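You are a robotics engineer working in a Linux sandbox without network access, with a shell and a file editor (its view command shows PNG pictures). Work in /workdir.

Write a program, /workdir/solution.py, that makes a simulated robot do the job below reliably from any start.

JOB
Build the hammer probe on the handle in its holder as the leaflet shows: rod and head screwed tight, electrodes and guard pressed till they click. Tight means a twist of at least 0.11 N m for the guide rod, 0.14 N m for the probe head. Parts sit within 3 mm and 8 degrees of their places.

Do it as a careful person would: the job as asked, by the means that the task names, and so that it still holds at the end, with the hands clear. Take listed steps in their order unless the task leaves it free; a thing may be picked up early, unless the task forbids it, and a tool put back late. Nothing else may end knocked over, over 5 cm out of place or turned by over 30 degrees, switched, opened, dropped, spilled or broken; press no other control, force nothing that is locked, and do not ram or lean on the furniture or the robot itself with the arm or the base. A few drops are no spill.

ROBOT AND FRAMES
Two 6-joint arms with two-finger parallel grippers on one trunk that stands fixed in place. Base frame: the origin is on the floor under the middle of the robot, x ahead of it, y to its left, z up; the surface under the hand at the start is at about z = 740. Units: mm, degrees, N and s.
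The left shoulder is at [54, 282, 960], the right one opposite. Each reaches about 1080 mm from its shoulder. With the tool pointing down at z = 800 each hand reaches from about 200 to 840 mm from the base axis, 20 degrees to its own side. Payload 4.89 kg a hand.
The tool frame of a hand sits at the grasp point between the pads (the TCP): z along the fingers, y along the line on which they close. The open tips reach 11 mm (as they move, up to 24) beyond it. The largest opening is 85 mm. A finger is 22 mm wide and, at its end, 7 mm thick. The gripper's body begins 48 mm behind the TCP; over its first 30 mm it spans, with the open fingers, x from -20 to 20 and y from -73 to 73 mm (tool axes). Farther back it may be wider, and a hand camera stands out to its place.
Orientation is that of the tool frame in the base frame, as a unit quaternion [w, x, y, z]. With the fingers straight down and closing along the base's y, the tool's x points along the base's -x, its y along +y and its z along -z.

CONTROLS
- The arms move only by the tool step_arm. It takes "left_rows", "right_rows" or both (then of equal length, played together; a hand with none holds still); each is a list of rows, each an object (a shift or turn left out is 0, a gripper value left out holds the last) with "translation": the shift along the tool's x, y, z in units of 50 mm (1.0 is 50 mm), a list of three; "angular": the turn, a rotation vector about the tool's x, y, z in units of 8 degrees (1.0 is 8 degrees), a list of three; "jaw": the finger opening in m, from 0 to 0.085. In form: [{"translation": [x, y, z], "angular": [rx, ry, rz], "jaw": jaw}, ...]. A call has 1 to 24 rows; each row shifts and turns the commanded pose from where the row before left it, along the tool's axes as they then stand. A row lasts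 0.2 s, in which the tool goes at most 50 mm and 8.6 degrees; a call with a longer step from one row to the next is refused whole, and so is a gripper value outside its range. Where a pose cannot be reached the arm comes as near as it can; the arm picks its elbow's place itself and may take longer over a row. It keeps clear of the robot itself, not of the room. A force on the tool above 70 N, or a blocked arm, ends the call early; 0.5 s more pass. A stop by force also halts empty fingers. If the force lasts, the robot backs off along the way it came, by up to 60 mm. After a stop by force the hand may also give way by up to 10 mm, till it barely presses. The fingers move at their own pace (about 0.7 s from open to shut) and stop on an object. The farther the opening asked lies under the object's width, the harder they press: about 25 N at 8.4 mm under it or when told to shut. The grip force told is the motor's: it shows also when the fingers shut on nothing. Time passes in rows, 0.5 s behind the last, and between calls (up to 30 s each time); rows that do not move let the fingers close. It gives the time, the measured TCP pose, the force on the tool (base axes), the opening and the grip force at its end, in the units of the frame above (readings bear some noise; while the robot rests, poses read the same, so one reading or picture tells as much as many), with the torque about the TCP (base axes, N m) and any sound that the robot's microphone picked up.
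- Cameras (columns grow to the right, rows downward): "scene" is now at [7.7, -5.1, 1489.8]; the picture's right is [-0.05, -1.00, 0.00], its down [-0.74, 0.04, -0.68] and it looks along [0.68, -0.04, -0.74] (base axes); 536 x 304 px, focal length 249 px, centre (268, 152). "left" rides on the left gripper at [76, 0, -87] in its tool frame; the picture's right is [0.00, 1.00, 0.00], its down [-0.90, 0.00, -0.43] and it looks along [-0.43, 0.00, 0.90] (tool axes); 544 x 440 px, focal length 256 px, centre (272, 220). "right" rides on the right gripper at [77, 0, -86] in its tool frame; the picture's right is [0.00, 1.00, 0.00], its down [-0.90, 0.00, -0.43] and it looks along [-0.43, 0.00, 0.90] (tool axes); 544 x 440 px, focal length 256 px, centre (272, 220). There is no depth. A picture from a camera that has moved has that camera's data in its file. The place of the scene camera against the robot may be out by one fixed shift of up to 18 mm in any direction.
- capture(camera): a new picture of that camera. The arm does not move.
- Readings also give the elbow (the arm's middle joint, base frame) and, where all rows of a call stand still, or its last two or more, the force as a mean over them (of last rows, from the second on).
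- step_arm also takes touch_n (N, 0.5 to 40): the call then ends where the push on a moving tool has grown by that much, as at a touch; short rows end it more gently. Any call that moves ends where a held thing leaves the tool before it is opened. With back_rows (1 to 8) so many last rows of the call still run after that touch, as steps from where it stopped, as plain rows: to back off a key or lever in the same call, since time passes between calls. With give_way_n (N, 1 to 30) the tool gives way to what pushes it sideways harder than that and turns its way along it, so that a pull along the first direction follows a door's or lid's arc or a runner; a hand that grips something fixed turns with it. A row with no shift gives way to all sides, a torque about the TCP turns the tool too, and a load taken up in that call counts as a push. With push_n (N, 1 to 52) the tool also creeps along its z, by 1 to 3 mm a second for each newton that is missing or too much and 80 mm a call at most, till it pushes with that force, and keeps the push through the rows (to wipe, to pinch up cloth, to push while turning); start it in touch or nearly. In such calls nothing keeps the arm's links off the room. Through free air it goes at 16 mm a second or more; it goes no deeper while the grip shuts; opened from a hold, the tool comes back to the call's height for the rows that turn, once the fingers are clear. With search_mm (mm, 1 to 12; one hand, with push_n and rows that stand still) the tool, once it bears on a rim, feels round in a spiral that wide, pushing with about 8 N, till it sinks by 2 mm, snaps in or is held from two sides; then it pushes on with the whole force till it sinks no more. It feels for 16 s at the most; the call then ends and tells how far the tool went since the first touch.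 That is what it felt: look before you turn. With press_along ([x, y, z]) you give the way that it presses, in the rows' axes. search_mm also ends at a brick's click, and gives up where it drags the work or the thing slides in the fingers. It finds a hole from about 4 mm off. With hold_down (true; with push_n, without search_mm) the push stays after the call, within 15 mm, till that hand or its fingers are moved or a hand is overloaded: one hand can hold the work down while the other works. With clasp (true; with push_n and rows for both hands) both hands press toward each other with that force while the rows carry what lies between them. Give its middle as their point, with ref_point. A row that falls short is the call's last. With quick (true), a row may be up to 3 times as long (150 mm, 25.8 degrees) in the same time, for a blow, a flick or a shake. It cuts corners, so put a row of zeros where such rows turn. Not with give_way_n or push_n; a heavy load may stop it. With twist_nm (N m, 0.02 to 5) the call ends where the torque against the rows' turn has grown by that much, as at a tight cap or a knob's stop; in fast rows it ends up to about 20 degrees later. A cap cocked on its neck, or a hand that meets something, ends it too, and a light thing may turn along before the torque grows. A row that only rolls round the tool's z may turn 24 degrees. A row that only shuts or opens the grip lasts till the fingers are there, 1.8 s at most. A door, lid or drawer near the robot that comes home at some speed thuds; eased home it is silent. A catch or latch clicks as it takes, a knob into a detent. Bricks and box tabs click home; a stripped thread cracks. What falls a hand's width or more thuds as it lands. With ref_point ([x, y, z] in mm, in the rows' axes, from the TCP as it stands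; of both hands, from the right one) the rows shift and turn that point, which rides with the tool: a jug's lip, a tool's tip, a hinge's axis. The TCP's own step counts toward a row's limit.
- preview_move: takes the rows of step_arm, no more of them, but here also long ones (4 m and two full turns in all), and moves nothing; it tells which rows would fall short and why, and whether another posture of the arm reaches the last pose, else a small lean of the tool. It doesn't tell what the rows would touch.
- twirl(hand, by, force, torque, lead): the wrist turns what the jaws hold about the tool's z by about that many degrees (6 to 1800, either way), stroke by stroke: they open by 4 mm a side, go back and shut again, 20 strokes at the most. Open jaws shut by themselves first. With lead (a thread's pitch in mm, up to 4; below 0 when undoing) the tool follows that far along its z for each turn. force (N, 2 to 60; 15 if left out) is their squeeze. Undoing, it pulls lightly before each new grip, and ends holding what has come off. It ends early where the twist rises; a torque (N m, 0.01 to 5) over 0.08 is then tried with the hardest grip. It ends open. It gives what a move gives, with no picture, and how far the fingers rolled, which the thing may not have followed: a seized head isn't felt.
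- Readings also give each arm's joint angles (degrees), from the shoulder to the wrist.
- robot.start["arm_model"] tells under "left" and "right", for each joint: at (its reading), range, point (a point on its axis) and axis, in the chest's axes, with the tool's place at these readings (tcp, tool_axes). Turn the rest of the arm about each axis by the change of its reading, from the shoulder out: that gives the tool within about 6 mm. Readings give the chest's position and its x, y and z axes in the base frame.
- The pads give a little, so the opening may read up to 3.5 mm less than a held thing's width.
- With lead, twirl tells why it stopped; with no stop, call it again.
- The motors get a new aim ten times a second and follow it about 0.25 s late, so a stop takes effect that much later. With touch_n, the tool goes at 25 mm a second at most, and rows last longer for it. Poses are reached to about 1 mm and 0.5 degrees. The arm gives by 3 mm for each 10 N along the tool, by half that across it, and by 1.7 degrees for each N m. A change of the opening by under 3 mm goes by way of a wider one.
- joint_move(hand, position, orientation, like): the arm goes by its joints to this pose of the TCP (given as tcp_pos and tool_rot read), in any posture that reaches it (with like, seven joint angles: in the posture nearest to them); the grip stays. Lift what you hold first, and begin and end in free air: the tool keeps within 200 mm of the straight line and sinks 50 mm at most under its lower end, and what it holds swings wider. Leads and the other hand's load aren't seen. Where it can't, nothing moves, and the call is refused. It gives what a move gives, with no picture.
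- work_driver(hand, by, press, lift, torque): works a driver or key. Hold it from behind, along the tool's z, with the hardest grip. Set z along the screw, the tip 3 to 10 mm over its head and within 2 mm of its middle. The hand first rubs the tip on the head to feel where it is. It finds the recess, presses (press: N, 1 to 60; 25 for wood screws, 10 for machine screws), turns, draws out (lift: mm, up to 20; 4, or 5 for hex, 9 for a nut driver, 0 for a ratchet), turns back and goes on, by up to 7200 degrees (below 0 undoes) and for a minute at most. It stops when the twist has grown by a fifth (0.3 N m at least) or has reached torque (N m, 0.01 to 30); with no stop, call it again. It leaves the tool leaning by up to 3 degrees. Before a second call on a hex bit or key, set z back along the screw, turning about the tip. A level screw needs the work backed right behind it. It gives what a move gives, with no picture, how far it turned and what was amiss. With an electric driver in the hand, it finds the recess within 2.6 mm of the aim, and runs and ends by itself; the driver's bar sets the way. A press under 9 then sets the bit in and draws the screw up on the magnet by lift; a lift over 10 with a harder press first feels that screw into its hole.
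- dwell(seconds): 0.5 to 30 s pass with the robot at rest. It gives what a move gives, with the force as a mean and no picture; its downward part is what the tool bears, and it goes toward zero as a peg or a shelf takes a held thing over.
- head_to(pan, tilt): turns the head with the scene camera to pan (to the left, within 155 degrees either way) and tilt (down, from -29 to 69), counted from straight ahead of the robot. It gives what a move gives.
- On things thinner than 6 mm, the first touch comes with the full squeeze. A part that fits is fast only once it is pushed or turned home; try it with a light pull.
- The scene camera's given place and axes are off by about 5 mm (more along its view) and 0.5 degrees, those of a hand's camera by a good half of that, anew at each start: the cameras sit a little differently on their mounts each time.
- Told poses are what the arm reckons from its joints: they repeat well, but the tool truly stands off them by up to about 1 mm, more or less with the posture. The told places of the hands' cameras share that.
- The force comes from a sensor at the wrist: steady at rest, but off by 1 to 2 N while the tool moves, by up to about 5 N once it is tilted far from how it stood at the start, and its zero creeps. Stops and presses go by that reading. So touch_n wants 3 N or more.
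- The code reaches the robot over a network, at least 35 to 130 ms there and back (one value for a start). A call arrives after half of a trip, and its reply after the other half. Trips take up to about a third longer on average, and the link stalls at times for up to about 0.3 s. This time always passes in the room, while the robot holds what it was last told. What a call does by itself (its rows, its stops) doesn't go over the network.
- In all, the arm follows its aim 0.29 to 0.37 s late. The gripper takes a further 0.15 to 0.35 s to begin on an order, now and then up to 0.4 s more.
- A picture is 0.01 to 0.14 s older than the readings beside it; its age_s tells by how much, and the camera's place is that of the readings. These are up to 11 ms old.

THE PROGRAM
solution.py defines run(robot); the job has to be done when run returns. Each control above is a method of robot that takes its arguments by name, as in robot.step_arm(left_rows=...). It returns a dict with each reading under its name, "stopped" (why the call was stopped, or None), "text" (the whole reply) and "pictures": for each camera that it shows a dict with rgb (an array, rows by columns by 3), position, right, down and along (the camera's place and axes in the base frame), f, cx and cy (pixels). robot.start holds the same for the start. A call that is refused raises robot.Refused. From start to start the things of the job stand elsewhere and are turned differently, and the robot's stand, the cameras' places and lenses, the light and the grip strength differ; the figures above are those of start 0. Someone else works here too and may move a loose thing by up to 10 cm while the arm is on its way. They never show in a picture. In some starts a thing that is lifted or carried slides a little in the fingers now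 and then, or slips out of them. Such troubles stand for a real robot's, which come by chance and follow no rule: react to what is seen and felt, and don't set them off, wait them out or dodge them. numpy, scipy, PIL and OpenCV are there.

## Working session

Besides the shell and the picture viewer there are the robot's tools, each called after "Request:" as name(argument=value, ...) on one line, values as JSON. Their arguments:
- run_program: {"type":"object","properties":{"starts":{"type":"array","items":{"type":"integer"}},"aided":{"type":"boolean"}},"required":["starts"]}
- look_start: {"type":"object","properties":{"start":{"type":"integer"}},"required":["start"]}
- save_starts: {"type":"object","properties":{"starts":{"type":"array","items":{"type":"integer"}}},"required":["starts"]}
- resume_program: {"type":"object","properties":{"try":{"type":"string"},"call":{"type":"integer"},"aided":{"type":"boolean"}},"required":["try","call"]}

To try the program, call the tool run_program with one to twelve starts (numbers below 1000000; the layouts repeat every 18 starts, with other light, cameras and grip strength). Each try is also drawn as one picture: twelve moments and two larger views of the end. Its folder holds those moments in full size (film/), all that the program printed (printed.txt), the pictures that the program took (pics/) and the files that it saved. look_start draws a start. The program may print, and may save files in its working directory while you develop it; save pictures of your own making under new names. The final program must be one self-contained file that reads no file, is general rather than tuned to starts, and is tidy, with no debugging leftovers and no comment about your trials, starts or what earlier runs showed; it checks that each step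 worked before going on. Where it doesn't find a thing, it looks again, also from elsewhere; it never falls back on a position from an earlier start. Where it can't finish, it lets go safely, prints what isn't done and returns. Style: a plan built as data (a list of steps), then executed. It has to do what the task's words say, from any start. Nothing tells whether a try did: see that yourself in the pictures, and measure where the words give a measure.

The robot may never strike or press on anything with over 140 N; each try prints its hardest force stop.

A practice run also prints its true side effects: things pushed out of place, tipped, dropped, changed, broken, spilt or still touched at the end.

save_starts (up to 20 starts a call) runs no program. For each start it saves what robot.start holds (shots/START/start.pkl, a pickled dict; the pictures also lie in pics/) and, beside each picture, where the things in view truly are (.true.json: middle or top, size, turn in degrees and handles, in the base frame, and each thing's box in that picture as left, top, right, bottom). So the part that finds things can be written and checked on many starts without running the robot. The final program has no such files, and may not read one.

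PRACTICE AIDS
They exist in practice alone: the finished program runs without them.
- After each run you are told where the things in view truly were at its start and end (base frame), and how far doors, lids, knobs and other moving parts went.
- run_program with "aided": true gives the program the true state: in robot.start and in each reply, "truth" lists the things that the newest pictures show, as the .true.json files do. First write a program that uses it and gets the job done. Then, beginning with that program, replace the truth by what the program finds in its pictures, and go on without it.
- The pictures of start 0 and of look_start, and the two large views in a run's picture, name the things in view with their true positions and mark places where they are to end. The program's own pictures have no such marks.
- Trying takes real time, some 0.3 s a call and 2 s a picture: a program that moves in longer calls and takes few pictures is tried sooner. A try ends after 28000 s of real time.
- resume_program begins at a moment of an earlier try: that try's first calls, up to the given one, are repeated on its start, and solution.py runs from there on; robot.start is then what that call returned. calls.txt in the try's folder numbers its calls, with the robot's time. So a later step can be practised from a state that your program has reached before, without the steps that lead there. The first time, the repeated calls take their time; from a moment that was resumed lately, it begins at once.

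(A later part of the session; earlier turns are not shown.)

View /workdir/runs/018_start0/film.png

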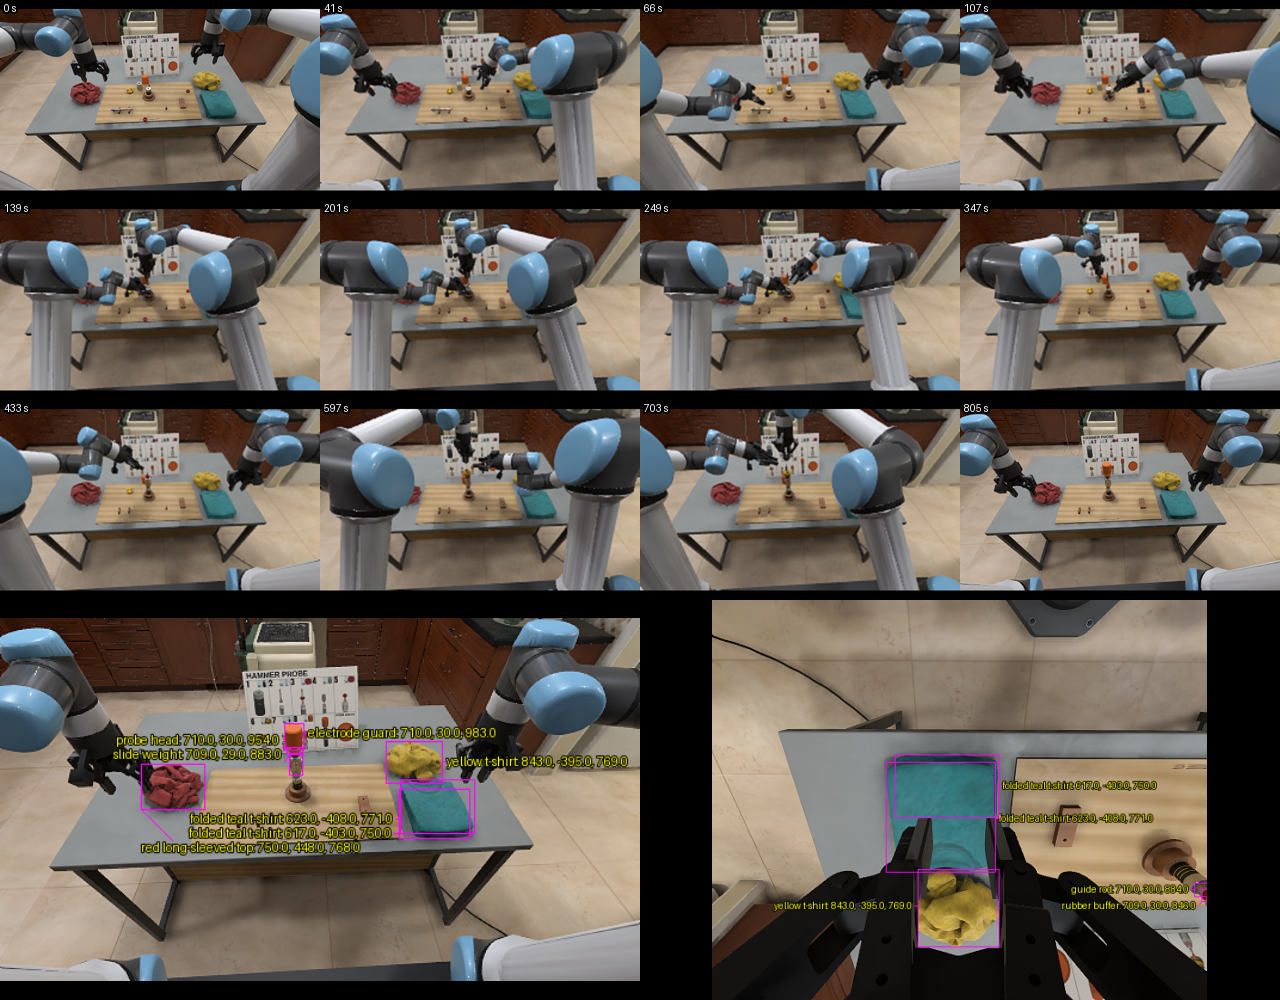

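```bash
cd /workdir && sed -n 1,230p runs/018_start0/trace.txt | cut -c1-190 | awk 'NR>25' | grep -v "^[0-9]* [0-9]*    [lr] [0-9]*   p .* 85\.. 0.0 $" | head -210
```

```text
36 60 found buffer [519.2, 52.8, 755.8] err[-0.8, -0.2, 0.8] tilt 1/0 yaw 0/-22.0
36 60 found buffer [742.3, -242.1, 755.3] err[-1.7, 0.9, 0.3] tilt 1/0 yaw 0/-27.0
36 60 found electrode [798.9, 27.3, 772.1] err[-1.1, 0.3, 1.1] tilt 0/0 yaw 0/33.0
36 60 found electrode [588.2, -78.4, 772.0] err[0.2, -0.4, 1.0] tilt 0/0 yaw 0/41.0
36 60 found slide weight [782.2, 92.9, 780.0] err[-0.8, -0.1, -0.0] tilt 1/0 yaw 0/144.0
36 60 found guide rod [588.9, 193.0, 768.5] err[-0.1, 0.0, -2.5] tilt 91/90 yaw 0/0.0
36 60 missing []
36 60 inspect 
37 66    l 9   p [581.3, 198.5, 867.8] F [-0.8, -0.2, 0.2] Tz 0.06 oF [0.3, -0.5, -0.5] 0.0 gap 85.2 0.1 
39 68    l 7   p [609.7, 156.8, 858.6] F [-0.2, 0.1, -0.1] Tz -0.01 oF [-0.1, -0.6, 0.2] 0.02 gap 85.2 0.2 
40 68 best_fit guide rod [38, 40] merit 0.42 err[0.6, -0.8, -0.5] tilt 90/90 yaw 0/0.0
40 68 take ('left', 'guide rod', 69, 90, 0, 9)
41 73    l 1  jaw 28.0 p [609.8, 156.9, 858.6] F [-0.3, 0.1, 0.1] Tz -0.01 oF [0.0, -0.3, -0.6] 0.02 gap 28.0 0.0 
42 75    l 6   p [589.5, 190.8, 863.5] F [0.2, 0.1, 0.1] Tz 0.0 oF [0.0, -0.7, -0.4] 0.02 gap 28.0 0.0 
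43 75 refine confirm guide rod [43] score 0.48 moved [-0.3, -0.2, -1.8] 0.5 err[0.3, -1.0, -2.2] tilt 90/90 yaw -0/0.0
43 75 refine confirm guide rod [38, 40, 43] score 0.43 moved [-0.1, 0.0, 0.2] 0.2 err[0.5, -0.8, -0.2] tilt 90/90 yaw 0/0.0
44 77    l 3   p [588.5, 190.7, 828.7] F [-0.1, -0.1, 0.3] Tz 0.01 oF [0.0, -0.3, -0.7] 0.03 gap 28.0 0.1 
45 79    l 9 {'touch_n': 7}  p [589.9, 190.5, 788.8] F [-0.1, 0.1, 0.2] Tz 0.01 oF [0.1, -0.7, 0.0] 0.0 gap 28.0 0.0 
46 79 refine confirm guide rod [46] score 0.45 moved [-0.2, -0.4, -1.5] 0.3 err[0.2, -1.2, -1.7] tilt 90/90 yaw -0/0.0
46 79 refine confirm guide rod [38, 40, 43, 46] score 0.43 moved [-0.1, -0.0, 0.1] 0.1 err[0.4, -0.8, -0.1] tilt 90/90 yaw -0/0.0
47 81    l 1  jaw 0.0 p [589.9, 190.5, 788.8] F [-0.2, 0.1, 0.5] Tz 0.01 oF [0.5, -0.6, -0.6] 0.01 gap 9.5 24.9 
48 82    l 4   p [590.3, 190.5, 803.5] F [0.1, 0.3, -1.3] Tz 0.0 oF [0.9, -0.6, -0.5] 0.03 gap 9.5 24.7 
49 84    l 5   p [590.6, 190.4, 868.6] F [0.3, 0.0, -1.0] Tz 0.01 oF [0.0, -0.8, -0.2] 0.02 gap 9.5 24.8 
49 84 hand_over 
50 87    l 10   p [538.8, 11.3, 971.7] F [-0.4, 0.4, -1.5] Tz 0.07 oF [0.1, 0.0, -0.5] 0.02 gap 9.5 25.1 
51 89    r 1  jaw 28.0 p [479.9, -380.2, 1029.8] F [0.6, 0.0, -0.4] Tz 0.01 oF [-0.6, 0.1, -1.4] 0.09 gap 27.5 0.0 
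52 92    r 10   p [540.4, -82.6, 1039.0] F [1.3, 1.0, -0.2] Tz 0.17 oF [-0.4, 0.2, -1.4] 0.07 gap 27.5 0.1 
54 92 refine sight_load guide rod [53, 54] score 0.43 moved [0.0, 0.3, -2.0] 2.6 err[-0.1, 0.3, 0.7] tilt 43/43 yaw -0/-74.0
54 92 take ('right', 'guide rod', 100, 0, 0, 9)
55 93    r 3   p [538.6, -78.3, 1040.8] F [1.3, 0.6, -0.2] Tz 0.14 oF [-0.8, 0.1, -1.4] 0.11 gap 27.5 0.0 
56 93 refine confirm guide rod [56] score 0.40 moved [-1.4, 0.1, -0.7] 0.7 err[-1.5, 0.4, -0.1] tilt 43/43 yaw -0/-74.0
56 93 refine confirm guide rod [53, 54, 56] score 0.43 moved [-0.0, 0.1, 0.0] 0.2 err[-0.1, 0.4, 0.7] tilt 43/43 yaw -0/-74.0
57 95    r 3   p [538.8, -54.2, 1016.1] F [1.2, 0.8, 0.0] Tz 0.16 oF [-0.3, 0.1, -1.7] 0.06 gap 27.5 0.0 
58 98    r 10 {'touch_n': 7}  p [539.0, -27.5, 985.5] F [1.1, 0.4, -0.7] Tz 0.16 oF [-0.5, 0.0, -1.5] 0.09 gap 27.5 0.0 
59 98 refine confirm guide rod [59] score 0.48 moved [-0.2, 0.6, -0.5] 0.2 err[-0.3, 1.0, 0.2] tilt 43/43 yaw 0/-74.0
59 98 refine confirm guide rod [53, 54, 56, 59] score 0.44 moved [-0.0, 0.1, 0.1] 0.1 err[-0.1, 0.6, 0.8] tilt 43/43 yaw 0/-74.0
60 100    r 1  jaw 0.0 p [539.1, -27.6, 985.5] F [1.5, -0.4, -0.1] Tz 0.14 oF [-0.8, 0.2, -0.9] 0.09 gap 10.0 25.0 
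60 100 let_go 
61 101    l 1  jaw 28.0 p [538.9, 11.4, 971.7] F [-0.8, -0.1, -0.1] Tz 0.11 oF [1.2, 0.3, -0.7] 0.15 gap 28.0 0.1 
62 103    l 7   p [539.2, 64.0, 1024.8] F [-0.6, 0.2, 0.0] Tz 0.09 oF [1.6, 0.6, -0.6] 0.19 gap 28.0 0.0 
63 107    l 15   p [479.4, 379.6, 1030.6] F [0.4, -0.3, 0.1] Tz 0.01 oF [1.3, 0.5, -0.6] 0.16 gap 28.0 0.1 
64 112    r 22   p [710.0, 29.9, 965.1] F [0.2, -0.4, -0.8] Tz 0.0 oF [0.0, 0.1, 0.1] 0.0 gap 10.0 24.8 
64 112 hold_handle 
65 114    l 1  jaw 54.0 p [479.5, 379.5, 1030.5] F [0.0, 0.1, -0.1] Tz -0.01 oF [0.0, -0.7, -0.7] 0.0 gap 54.0 0.1 
66 118    l 14   p [692.1, 97.1, 861.4] F [-1.2, -0.3, 0.1] Tz 0.17 oF [0.1, -0.7, -0.5] 0.02 gap 54.0 0.1 
67 119    l 3   p [698.9, 70.8, 836.7] F [-0.9, -0.1, 0.1] Tz 0.12 oF [0.2, 0.0, -0.4] 0.02 gap 54.0 0.0 
68 122    l 9 {'touch_n': 7}  p [707.1, 42.0, 812.0] F [-1.0, -0.1, 0.2] Tz 0.16 oF [0.4, -0.5, -0.3] 0.0 gap 54.0 0.1 
69 123    l 1  jaw 22.0 p [707.1, 42.0, 812.0] F [-1.1, -0.5, 0.4] Tz 0.14 oF [-0.1, -0.2, -0.7] -0.01 gap 31.5 22.7 
70 124    r 2   p [710.2, 31.0, 964.6] F [0.3, -0.7, -0.4] Tz 0.01 oF [-1.1, -0.1, 0.2] 0.14 gap 10.0 24.8 
72 124 refine sight_load guide rod [71, 72] score 0.40 moved [0.6, 0.5, 0.3] 0.5 err[-0.3, 0.4, 0.1] tilt 1/0 yaw 150/73.0
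72 124 refine sight_probe handle [71, 72] score 0.43 moved [0.8, 0.1, 0.5] 0.3 err[0.3, 0.2, 0.0] tilt 0/0 yaw -0/-90.0
73 126    r 4   p [710.7, 30.1, 947.0] F [-0.2, -0.4, -0.4] Tz 0.02 oF [-1.2, -0.3, 0.4] 0.16 gap 10.0 24.9 
75 126 refine sight_load guide rod [74, 75] score 0.39 moved [-0.0, 0.1, -0.7] 0.3 err[-0.7, 0.5, -0.2] tilt 0/1 yaw 150/72.0
75 126 refine sight_probe handle [74, 75] score 0.42 moved [0.1, -0.2, 0.1] 0.3 err[0.4, 0.0, 0.1] tilt 1/0 yaw -0/-90.0
76 128    r 2   p [711.8, 30.1, 941.1] F [0.3, -0.2, -0.3] Tz 0.02 oF [-1.0, -0.2, 0.5] 0.15 gap 10.0 24.2 
77 129    r 5 {'touch_n': 4}  p [712.2, 30.0, 933.9] F [-2.4, -0.1, 2.3] Tz 0.0 oF [1.7, 0.2, 0.2] 0.17 gap 10.0 24.8 
78 135    r 24 {'push_n': 4}  p [712.5, 29.6, 933.1] F [-2.7, 0.0, 3.8] Tz 0.04 oF [1.5, -0.4, 0.1] 0.15 gap 10.0 24.9 
79 139    r 16 {'push_n': 4}  p [711.4, 29.5, 932.8] F [-1.2, -0.2, 2.1] Tz 0.01 oF [0.6, -0.2, -0.1] 0.11 gap 10.0 24.5 
80 141    r 5   p [711.9, 29.4, 932.6] F [-1.7, 0.1, -0.4] Tz 0.01 oF [1.4, -0.4, 0.1] 0.13 gap 10.0 25.3 
81 143    r 7   p [712.0, 29.6, 933.7] F [-1.8, -0.1, -0.8] Tz 0.01 oF [0.6, -0.4, 3.3] 0.15 gap 10.0 24.9 
82 144    r 3   p [712.3, 29.6, 939.9] F [-2.5, 0.3, -6.7] Tz -0.02 oF [1.4, -0.6, 9.3] 0.14 gap 9.5 24.9 
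83 148    r 14   p [713.0, 30.1, 944.4] F [0.0, -0.7, -0.5] Tz 0.01 oF [-0.8, -0.5, -0.3] 0.12 gap 10.0 25.0 
84 149    r 2   p [712.6, 30.1, 948.6] F [0.5, -0.6, -0.5] Tz -0.03 oF [-1.0, -0.6, -0.4] 0.1 gap 10.0 25.1 
85 151    r 4   p [712.3, 29.9, 965.2] F [0.2, -0.3, -0.8] Tz -0.01 oF [-1.3, -0.3, -0.4] 0.12 gap 10.0 25.0 
87 151 refine sight_load guide rod [86, 87] score 0.39 moved [-0.6, 0.4, 0.1] 0.4 err[0.1, 0.5, 3.1] tilt 0/2 yaw 150/77.0
87 151 refine sight_probe handle [86, 87] score 0.45 moved [-0.7, 0.1, 0.2] 0.3 err[-0.3, 0.1, 0.3] tilt 1/1 yaw -0/-89.0
88 153    r 4   p [713.3, 30.2, 947.8] F [-0.2, -0.4, 0.2] Tz 0.03 oF [-1.2, -0.1, -0.3] 0.14 gap 10.0 25.0 
90 153 refine sight_load guide rod [89, 90] score 0.33 moved [-0.5, -0.0, -1.4] 0.5 err[-0.8, 0.8, 1.3] tilt 1/2 yaw 150/77.0
90 153 refine sight_probe handle [89, 90] score 0.41 moved [-0.0, 0.0, 0.1] 0.2 err[-0.3, 0.1, 0.3] tilt 1/1 yaw -0/-89.0
91 154    r 2   p [713.2, 30.0, 942.2] F [0.3, -0.7, -0.3] Tz 0.03 oF [-0.8, -0.1, -0.3] 0.09 gap 10.0 24.5 
92 156    r 4 {'touch_n': 4}  p [712.9, 29.7, 937.5] F [-0.8, 0.4, 2.9] Tz 0.02 oF [0.5, -0.4, -0.6] 0.11 gap 9.5 25.4 
93 161    r 24 {'push_n': 4}  p [713.2, 29.6, 936.8] F [-2.2, 0.2, 3.6] Tz 0.03 oF [2.0, -0.7, -0.4] 0.09 gap 9.5 24.7 
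94 165    r 16 {'push_n': 4}  p [712.6, 30.1, 936.0] F [-1.9, -0.2, 5.2] Tz 0.03 oF [0.8, -0.1, -1.1] 0.1 gap 9.5 25.1 
95 167    r 5   p [712.6, 30.1, 936.0] F [-1.2, 0.8, 2.3] Tz 0.0 oF [0.6, -1.1, -1.0] 0.12 gap 9.5 24.7 
96 169    r 6   p [713.3, 29.8, 936.5] F [-1.9, 1.5, -0.8] Tz 0.0 oF [1.3, -2.3, 1.2] 0.14 gap 9.5 24.8 
97 170    r 2   p [713.1, 29.9, 935.8] F [-1.7, 0.2, 0.2] Tz 0.01 oF [0.9, -1.2, -0.1] 0.14 gap 9.5 25.1 
98 172    r 1  jaw 20.0 p [713.2, 29.6, 934.9] F [0.2, -0.6, -0.5] Tz 0.01 oF [-0.9, -0.6, -0.6] 0.14 gap 20.0 0.1 
99 175    r 14   p [713.2, 29.6, 935.0] F [0.2, -0.5, -0.4] Tz 0.01 oF [-0.9, -0.4, -1.0] 0.14 gap 20.0 0.0 
100 177    r 1  jaw 0.0 p [713.3, 29.9, 935.3] F [-0.1, 0.9, 0.1] Tz 0.02 oF [-0.3, -0.3, -0.3] 0.09 gap 10.0 24.8 
101 180    r 14 {'twist_nm': 0.1}  p [713.3, 29.7, 933.9] F [-0.9, 0.8, -0.4] Tz 0.03 oF [-0.5, -2.1, 0.3] 0.13 gap 9.5 25.0 
102 182    r 1  jaw 20.0 p [713.3, 29.4, 933.8] F [0.1, -0.1, -0.7] Tz 0.0 oF [-1.0, -1.4, 0.0] 0.15 gap 20.0 0.0 
103 185    r 14   p [713.4, 29.4, 933.7] F [0.2, -0.2, -0.6] Tz -0.01 oF [-1.3, -0.5, -0.6] 0.13 gap 20.0 0.0 
104 187    r 1  jaw 0.0 p [713.5, 29.6, 933.7] F [0.0, 1.1, -0.6] Tz 0.01 oF [-0.7, -0.5, -0.3] 0.13 gap 10.0 24.9 
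105 191    r 14 {'twist_nm': 0.1}  p [713.0, 30.0, 932.5] F [-1.5, 0.7, -0.7] Tz 0.01 oF [0.5, -1.6, -0.3] 0.12 gap 9.5 24.6 
106 192    r 1  jaw 20.0 p [712.9, 30.1, 932.6] F [0.3, -0.1, -0.4] Tz 0.02 oF [-0.9, -1.3, -0.3] 0.15 gap 20.0 0.1 
107 196    r 14   p [713.1, 29.7, 932.5] F [-0.2, -0.7, -0.4] Tz 0.01 oF [-1.0, -0.8, -0.7] 0.14 gap 20.0 0.0 
108 198    r 1  jaw 0.0 p [713.1, 29.8, 932.5] F [-0.5, 0.4, -0.3] Tz 0.0 oF [-1.1, -0.8, -0.5] 0.15 gap 10.0 24.6 
109 201    r 14 {'twist_nm': 0.1}  p [713.3, 29.8, 931.2] F [-2.2, 1.5, -0.4] Tz 0.01 oF [0.2, -2.4, -0.8] 0.13 gap 9.5 24.9 
110 203    r 1  jaw 20.0 p [713.2, 29.8, 931.2] F [0.1, -0.5, -0.3] Tz 0.01 oF [-1.0, -1.3, -0.8] 0.15 gap 20.0 0.1 
111 206    r 14   p [713.4, 29.4, 931.1] F [0.4, -0.9, -0.2] Tz -0.01 oF [-1.0, -0.6, -0.6] 0.15 gap 20.0 0.1 
112 208    r 1  jaw 0.0 p [713.4, 29.4, 931.0] F [-0.1, 0.6, -1.0] Tz -0.02 oF [-1.1, -0.4, -0.5] 0.16 gap 10.0 24.4 
113 212    r 14 {'twist_nm': 0.1}  p [712.7, 29.7, 929.6] F [-0.8, 1.7, -0.9] Tz 0.02 oF [0.2, -2.5, -0.2] 0.09 gap 9.5 24.6 
114 213    r 1  jaw 20.0 p [713.0, 29.4, 929.7] F [0.2, -0.7, -0.8] Tz 0.0 oF [-0.8, -0.8, -0.4] 0.1 gap 20.0 0.0 
115 217    r 14   p [713.2, 29.4, 929.5] F [0.1, -1.0, -0.8] Tz -0.01 oF [-1.0, 0.0, -1.1] 0.12 gap 20.0 0.1 
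116 218    r 1  jaw 0.0 p [713.2, 29.8, 929.5] F [-0.6, 0.9, -0.8] Tz -0.01 oF [-1.0, -1.1, -0.6] 0.14 gap 10.0 25.3 
117 224    r 14 {'twist_nm': 0.1}  p [712.3, 29.9, 928.1] F [-0.7, 0.9, -0.2] Tz 0.02 oF [-0.9, -2.3, 0.3] 0.1 gap 9.5 24.8 
118 225    r 1  jaw 20.0 p [713.1, 29.3, 928.2] F [-0.1, -0.8, -0.1] Tz -0.01 oF [-1.2, -0.9, -0.8] 0.16 gap 20.0 0.1 
119 229    r 14   p [713.1, 29.2, 927.9] F [0.3, -0.6, -0.5] Tz 0.01 oF [-1.3, 0.1, -1.2] 0.14 gap 20.0 0.0 
120 230    r 1  jaw 0.0 p [713.1, 29.8, 927.9] F [0.1, 0.2, -0.2] Tz -0.01 oF [-1.2, -0.4, -0.6] 0.15 gap 10.0 24.8 
121 234    r 14 {'twist_nm': 0.1}  p [712.6, 29.2, 926.9] F [-0.4, -0.5, 0.1] Tz -0.04 oF [-0.6, -0.4, -0.7] 0.18 gap 10.0 25.0 stopped in row 14 (right hand): the torque grew by the amoun
121 234 let_go 
122 236    r 1  jaw 28.0 p [712.6, 29.2, 926.9] F [-0.1, -0.9, -0.5] Tz 0.01 oF [-1.4, -0.1, -0.5] 0.18 gap 28.0 0.1 
123 238    r 7   p [714.3, 29.5, 1001.7] F [0.0, -0.5, -0.4] Tz -0.01 oF [-1.3, -0.2, -0.3] 0.15 gap 28.0 0.1 
123 238 tighten 
124 240    r 1  jaw 40.0 p [714.3, 29.5, 1001.7] F [-0.2, -0.7, -0.3] Tz -0.01 oF [-1.1, -0.5, -0.3] 0.14 gap 40.0 0.1 
125 244    r 17   p [713.0, -18.3, 1015.5] F [0.1, -0.8, 0.4] Tz 0.0 oF [-1.4, 0.1, -0.5] 0.15 gap 40.0 0.1 
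126 248    r 17   p [746.3, -30.4, 900.5] F [0.1, 0.1, -0.1] Tz 0.11 oF [-1.0, -0.2, -0.9] 0.12 gap 40.0 0.1 
127 249    r 3   p [732.6, -6.2, 878.6] F [0.7, -0.2, 0.1] Tz 0.14 oF [-1.0, -0.5, -1.0] 0.15 gap 40.0 0.1 
128 252    r 9 {'touch_n': 7}  p [717.2, 19.3, 851.9] F [0.3, 0.1, -0.1] Tz 0.12 oF [-1.5, -0.2, -0.5] 0.15 gap 40.0 0.1 
129 253    r 1   p [717.4, 19.3, 852.0] F [0.2, -0.2, -0.5] Tz 0.1 oF [-1.2, -0.2, -0.5] 0.15 gap 40.0 0.0 
129 253 twist_on 
130 254    r 3   p [717.4, 19.3, 852.1] F [0.5, -0.3, -0.7] Tz 0.11 oF [-1.0, 0.0, -0.7] 0.13 gap 40.0 0.0 
130 254 twist_on -> 0.1155773678174217
131 256    r 1  jaw 8.0 p [717.2, 19.2, 852.1] F [-0.6, -0.8, -0.1] Tz 0.07 oF [-0.9, 0.0, -0.6] 0.14 gap 22.0 24.9 
132 257    r 2   p [716.1, 18.5, 852.0] F [-0.3, -0.7, -0.7] Tz 0.35 oF [0.6, 0.9, -0.6] -0.01 gap 22.0 24.2 
132 257 twist_on 
133 258    r 3   p [716.1, 18.6, 852.0] F [0.0, -0.5, 0.1] Tz 0.38 oF [0.7, 0.9, -0.3] -0.04 gap 22.0 25.2 
133 258 twist_on -> 0.3776372671370908
133 258 let_go 
134 260    r 1  jaw 40.0 p [716.0, 18.5, 852.0] F [0.7, 0.6, -0.4] Tz 0.19 oF [-0.7, 0.1, -0.6] 0.14 gap 40.0 0.0 
135 262    r 7   p [738.7, -34.5, 900.1] F [0.5, 0.0, -1.0] Tz 0.14 oF [-0.6, 0.2, -0.4] 0.1 gap 40.0 0.0 
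135 262 let_go 
136 263    l 1  jaw 54.0 p [707.2, 41.5, 812.2] F [-0.6, -0.3, -0.1] Tz 0.09 oF [0.5, -0.2, -0.6] 0.12 gap 54.0 0.0 
137 266    l 7   p [692.6, 96.8, 859.8] F [-1.1, -0.4, -0.4] Tz 0.16 oF [0.6, 0.6, -1.0] 0.16 gap 54.0 0.0 
137 266 examine 
138 270    r 18   p [480.8, -380.2, 1028.9] F [-0.1, -0.7, -0.7] Tz -0.01 oF [-1.0, -0.3, -0.5] 0.14 gap 40.0 0.1 
139 272    l 6   p [702.7, 80.4, 988.9] F [-0.5, -0.1, -0.7] Tz 0.06 oF [0.3, -0.4, -0.6] 0.0 gap 54.0 0.0 
141 274    l 8   p [672.5, 64.2, 987.9] F [-1.3, -0.5, -0.8] Tz 0.15 oF [-0.2, -0.6, -0.5] 0.01 gap 54.0 0.0 
142 274 refine sight_probe probe [140, 142] score 0.58 moved [-1.1, -1.1, 0.1] 0.9 err[-0.7, 0.5, 0.4] tilt 0/0 yaw -0/-89.0
142 274 refine examine guide rod [140, 142] score 0.55 moved [-0.1, 0.0, 0.3] 0.1 err[-0.3, 0.1, 0.7] tilt 0/0 yaw -0/87.0
142 274 >> Done: screw the guide rod into the handle
142 274 ===== slide the first buffer onto the rod
142 274 inspect 
143 277    l 7   p [513.9, 60.9, 854.6] F [0.4, -0.5, -0.5] Tz 0.02 oF [-0.1, -0.7, -0.5] 0.02 gap 54.0 0.0 
145 279    l 7   p [526.3, 11.7, 845.7] F [0.2, 0.0, -0.4] Tz -0.02 oF [0.3, -0.8, -0.4] 0.02 gap 54.0 0.1 
146 279 best_fit buffer [144, 146] merit 0.67 err[-0.1, -0.6, 0.3] tilt 1/0 yaw 0/-22.0
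146 279 take ('left', 'buffer', 6, 0, 0, 9)
147 281    l 1  jaw 44.0 p [526.4, 11.7, 845.7] F [-0.3, 0.1, -0.2] Tz -0.01 oF [-0.1, -0.5, -0.7] 0.02 gap 44.0 0.0 
148 283    l 4   p [521.0, 53.5, 849.7] F [0.1, -0.4, -0.1] Tz 0.0 oF [-0.1, -1.0, -0.7] 0.0 gap 44.0 0.1 
149 283 refine confirm buffer [149] score 0.66 moved [0.1, -0.1, -0.9] 0.3 err[-0.0, -0.7, -0.6] tilt 1/0 yaw 0/-22.0
149 283 refine confirm buffer [144, 146, 149] score 0.67 moved [-0.0, 0.2, 0.1] 0.2 err[-0.1, -0.4, 0.4] tilt 1/0 yaw 0/-22.0
150 284    l 3   p [520.3, 54.1, 815.9] F [-0.3, -0.3, -0.2] Tz 0.02 oF [-0.4, -0.7, -0.6] 0.0 gap 44.0 0.0 
151 287    l 10 {'touch_n': 7}  p [520.6, 52.4, 775.0] F [0.2, -0.3, 0.1] Tz 0.0 oF [-0.3, -0.6, -0.8] -0.01 gap 44.0 0.1 
152 287 refine confirm buffer [152] score 0.61 moved [0.1, -0.4, -0.6] 0.3 err[-0.0, -0.8, -0.2] tilt 0/0 yaw 0/-22.0
152 287 refine confirm buffer [144, 146, 149, 152] score 0.68 moved [0.0, -0.1, -0.2] 0.4 err[-0.1, -0.5, 0.2] tilt 0/0 yaw 0/-22.0
153 289    l 1  jaw 22.0 p [520.7, 52.3, 775.0] F [0.0, -0.2, -0.1] Tz 0.01 oF [0.1, -0.8, -0.4] -0.01 gap 25.5 8.1 
154 290    l 4   p [520.4, 52.7, 790.2] F [0.1, 0.0, -0.6] Tz 0.0 oF [-0.1, -0.5, -0.9] -0.02 gap 25.5 8.4 
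155 292    l 5   p [520.2, 52.7, 854.9] F [-0.3, 0.1, -0.3] Tz -0.01 oF [-0.1, -1.0, -0.5] -0.02 gap 25.5 8.1 
156 295    l 8   p [636.2, 62.8, 970.2] F [0.0, -0.7, -0.4] Tz -0.02 oF [0.0, -0.6, -0.5] 0.0 gap 25.5 8.0 
157 297    l 5   p [710.7, 27.8, 1007.7] F [0.3, 0.3, -0.3] Tz -0.02 oF [-0.3, -0.7, -0.5] 0.0 gap 25.5 8.2 
157 297 watch 
158 301    r 14   p [601.0, 4.3, 1038.0] F [0.8, 0.4, -3.5] Tz -0.02 oF [-0.2, -0.2, -0.4] -0.01 gap 40.0 0.0 
159 302    r 3   p [628.2, 27.9, 1020.8] F [0.7, 1.3, -3.1] Tz -0.12 oF [0.1, -0.1, -0.4] 0.01 gap 40.0 0.1 
160 303    l 2   p [710.7, 28.5, 1006.7] F [-0.1, -0.4, -0.1] Tz -0.01 oF [0.9, 1.1, -3.4] -0.09 gap 25.5 8.1 
162 303 refine sight_load buffer [161, 162] score 0.51 moved [0.5, -2.1, -2.5] 1.3 err[1.0, -2.1, -2.5] tilt 1/1 yaw -0/-23.0
162 303 refine sight_probe probe [161, 162] score 0.52 moved [-0.1, 0.3, 0.3] 0.9 err[-0.4, -0.1, 0.7] tilt 1/0 yaw -0/-89.0
163 305    l 3   p [708.9, 31.4, 992.4] F [0.2, 0.0, -0.3] Tz -0.01 oF [0.8, 1.0, -3.8] -0.07 gap 25.5 8.0 
165 305 refine sight_load buffer [164, 165] score 0.47 moved [-0.0, 0.6, 0.5] 0.9 err[0.2, -1.7, -2.3] tilt 2/1 yaw -0/-23.0
165 305 refine sight_probe probe [164, 165] score 0.55 moved [0.2, -0.0, 0.2] 0.1 err[-0.2, -0.2, 0.8] tilt 1/0 yaw -0/-89.0
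166 307    r 5   p [586.2, 0.9, 1092.3] F [1.1, 1.4, -4.3] Tz -0.13 oF [-0.2, -0.3, -0.1] -0.01 gap 40.0 0.0 
167 311    r 14   p [481.5, -379.9, 1029.4] F [-0.1, -0.5, -0.5] Tz 0.01 oF [-0.2, 0.0, -0.6] 0.0 gap 40.0 0.1 
168 312    l 3   p [709.2, 32.1, 985.2] F [0.0, 0.0, -0.3] Tz 0.01 oF [-0.4, 0.1, -0.2] 0.01 gap 25.5 8.3 
169 316    l 13 {'touch_n': 4}  p [709.2, 31.3, 959.5] F [0.2, -0.2, -0.1] Tz 0.0 oF [-0.1, -0.4, 0.0] 0.0 gap 25.5 7.6 
170 319    l 13 {'touch_n': 5}  p [709.3, 30.2, 908.0] F [-0.1, -0.1, -0.2] Tz 0.0 oF [-0.3, -1.1, -0.4] 0.0 gap 25.5 8.1 
170 319 let_go 
171 321    l 1  jaw 44.0 p [709.3, 30.2, 908.0] F [-0.1, 0.0, -0.5] Tz 0.01 oF [0.4, -0.5, -0.3] -0.01 gap 44.5 0.1 
172 323    l 9   p [709.1, 30.5, 1010.8] F [0.2, -0.4, -0.7] Tz -0.01 oF [-0.4, -0.7, -0.8] 0.0 gap 44.5 0.1 
172 323 examine 
173 326    l 9   p [718.4, 80.1, 950.3] F [-0.7, -0.5, -0.5] Tz 0.08 oF [-0.6, -0.6, -0.5] 0.01 gap 44.5 0.1 
175 328    l 8   p [684.1, 73.8, 950.4] F [-1.0, -0.1, -0.7] Tz 0.09 oF [-0.4, -0.2, -0.3] 0.02 gap 44.5 0.0 
176 328 refine sight_probe probe [174, 176] score 0.60 moved [0.1, -0.5, -0.5] 0.7 err[-0.4, -0.0, 0.3] tilt 0/0 yaw -0/-89.0
176 328 refine examine buffer [174, 176] score 0.59 moved [-0.3, 0.1, -0.0] 0.2 err[0.5, -0.9, 0.3] tilt 0/0 yaw -0/-19.0
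176 328 >> Done: slide the first buffer onto the rod
176 328 ===== slide the weight onto the rod
176 328 inspect 
177 331    l 5   p [741.7, 122.5, 903.8] F [-0.7, -0.4, -0.5] Tz 0.07 oF [0.1, -0.7, -0.5] 0.0 gap 44.5 0.0 
178 332    l 4   p [777.4, 101.9, 878.5] F [-0.6, -0.3, -0.5] Tz 0.06 oF [-0.5, -0.6, -0.4] -0.01 gap 44.5 0.1 
180 334    l 6   p [803.4, 56.9, 870.1] F [0.3, -0.1, -0.4] Tz 0.01 oF [-0.3, -0.5, -0.5] 0.0 gap 44.5 0.0 
181 334 best_fit slide weight [179, 181] merit 0.51 err[-0.2, -1.0, 0.1] tilt 0/0 yaw 0/144.0
181 334 take ('left', 'slide weight', 45, 0, 0, 9)
182 336    l 1  jaw 54.0 p [803.3, 56.9, 870.0] F [0.0, -0.3, -0.6] Tz 0.0 oF [-0.3, -0.5, -0.3] 0.01 gap 54.5 0.0 
183 338    l 4   p [783.1, 92.0, 882.4] F [0.3, -0.5, -0.1] Tz -0.01 oF [-0.3, -0.2, -0.5] 0.01 gap 54.5 0.1 
184 338 refine confirm slide weight [184] score 0.53 moved [-0.2, 0.4, -0.3] 0.4 err[-0.3, -0.6, -0.2] tilt 0/0 yaw 0/144.0
184 338 refine confirm slide weight [179, 181, 184] score 0.58 moved [-0.0, 0.1, 0.0] 0.1 err[-0.2, -0.9, 0.1] tilt 0/0 yaw 0/144.0
185 339    l 3   p [782.4, 92.6, 846.1] F [0.1, -0.2, -0.1] Tz 0.01 oF [-0.5, -0.6, -0.3] 0.0 gap 54.5 0.0 
186 342    l 9 {'touch_n': 7}  p [783.0, 91.7, 807.3] F [0.0, -0.3, -0.1] Tz 0.01 oF [-0.3, -0.6, -0.3] 0.01 gap 54.5 0.0 
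187 342 refine confirm slide weight [187] score 0.52 moved [0.1, -0.5, -0.4] 0.7 err[-0.1, -1.4, -0.2] tilt 1/0 yaw 0/144.0
187 342 refine confirm slide weight [179, 181, 184, 187] score 0.56 moved [0.0, 0.0, 0.0] 0.1 err[-0.2, -0.8, 0.1] tilt 0/0 yaw 0/144.0
188 344    l 1  jaw 26.0 p [783.1, 91.7, 807.5] F [0.5, 0.3, 0.4] Tz 0.01 oF [-0.6, -0.3, -0.3] 0.01 gap 35.5 22.8 
189 345    l 4   p [783.2, 91.6, 822.0] F [-0.2, 0.0, -4.9] Tz -0.01 oF [0.1, -0.9, -0.2] 0.01 gap 35.5 22.6 
190 347    l 5   p [783.0, 91.9, 886.8] F [-0.2, 0.0, -5.1] Tz 0.0 oF [-0.3, -0.4, -0.3] 0.01 gap 35.5 23.3 
191 349    l 7   p [747.3, 46.9, 1019.0] F [0.0, -0.1, -4.9] Tz 0.0 oF [0.0, -0.1, 0.0] 0.01 gap 35.5 22.7 
192 351    l 4   p [712.2, 28.4, 1039.4] F [0.4, 0.0, -4.7] Tz 0.0 oF [-0.2, -0.1, -0.3] 0.01 gap 35.5 22.9 
192 351 watch 
193 354    r 13   p [659.1, -14.2, 1035.6] F [1.2, 1.3, -2.5] Tz -0.01 oF [0.0, -0.2, -4.4] 0.01 gap 40.0 0.1 
194 355    l 2   p [710.0, 28.8, 1039.5] F [0.3, -0.5, -4.6] Tz 0.02 oF [1.6, 1.6, -2.2] 0.01 gap 35.5 22.9 
196 355 refine sight_load slide weight [195, 196] score 0.47 moved [0.3, -0.4, -0.6] 0.3 err[0.1, -1.1, -0.3] tilt 1/0 yaw 0/144.0
196 355 refine sight_probe probe [195, 196] score 0.47 moved [-0.7, 0.6, 0.0] 0.5 err[-0.7, 0.2, 0.4] tilt 0/0 yaw -0/-89.0
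197 357    l 4   p [709.3, 30.5, 1021.9] F [-0.2, -0.1, -4.1] Tz -0.01 oF [1.4, 1.8, -2.0] -0.02 gap 35.5 23.0 
199 357 refine sight_load slide weight [198, 199] score 0.48 moved [-0.2, 0.2, 0.5] 0.0 err[0.1, -0.6, -0.3] tilt 0/0 yaw -0/144.0
199 357 refine sight_probe probe [198, 199] score 0.48 moved [-0.0, -0.1, 0.0] 0.1 err[-0.6, 0.1, 0.4] tilt 0/0 yaw -0/-89.0
200 361    r 13   p [479.9, -380.1, 1031.2] F [-0.2, -0.2, -0.4] Tz 0.0 oF [0.1, -0.4, -4.4] -0.01 gap 40.0 0.1 
201 362    l 3   p [708.9, 30.7, 1015.6] F [0.2, 0.1, -4.2] Tz -0.01 oF [0.3, -0.3, -0.6] 0.01 gap 35.5 22.8 
202 366    l 13 {'touch_n': 4}  p [709.0, 30.2, 989.7] F [0.1, -0.4, -4.2] Tz 0.02 oF [-0.1, -0.2, -0.2] 0.02 gap 35.5 22.9 
203 371    l 21 {'touch_n': 5}  p [709.0, 29.4, 910.4] F [0.1, -0.3, -1.9] Tz 0.01 oF [-0.5, -0.2, -0.3] 0.02 gap 35.5 23.1 
```

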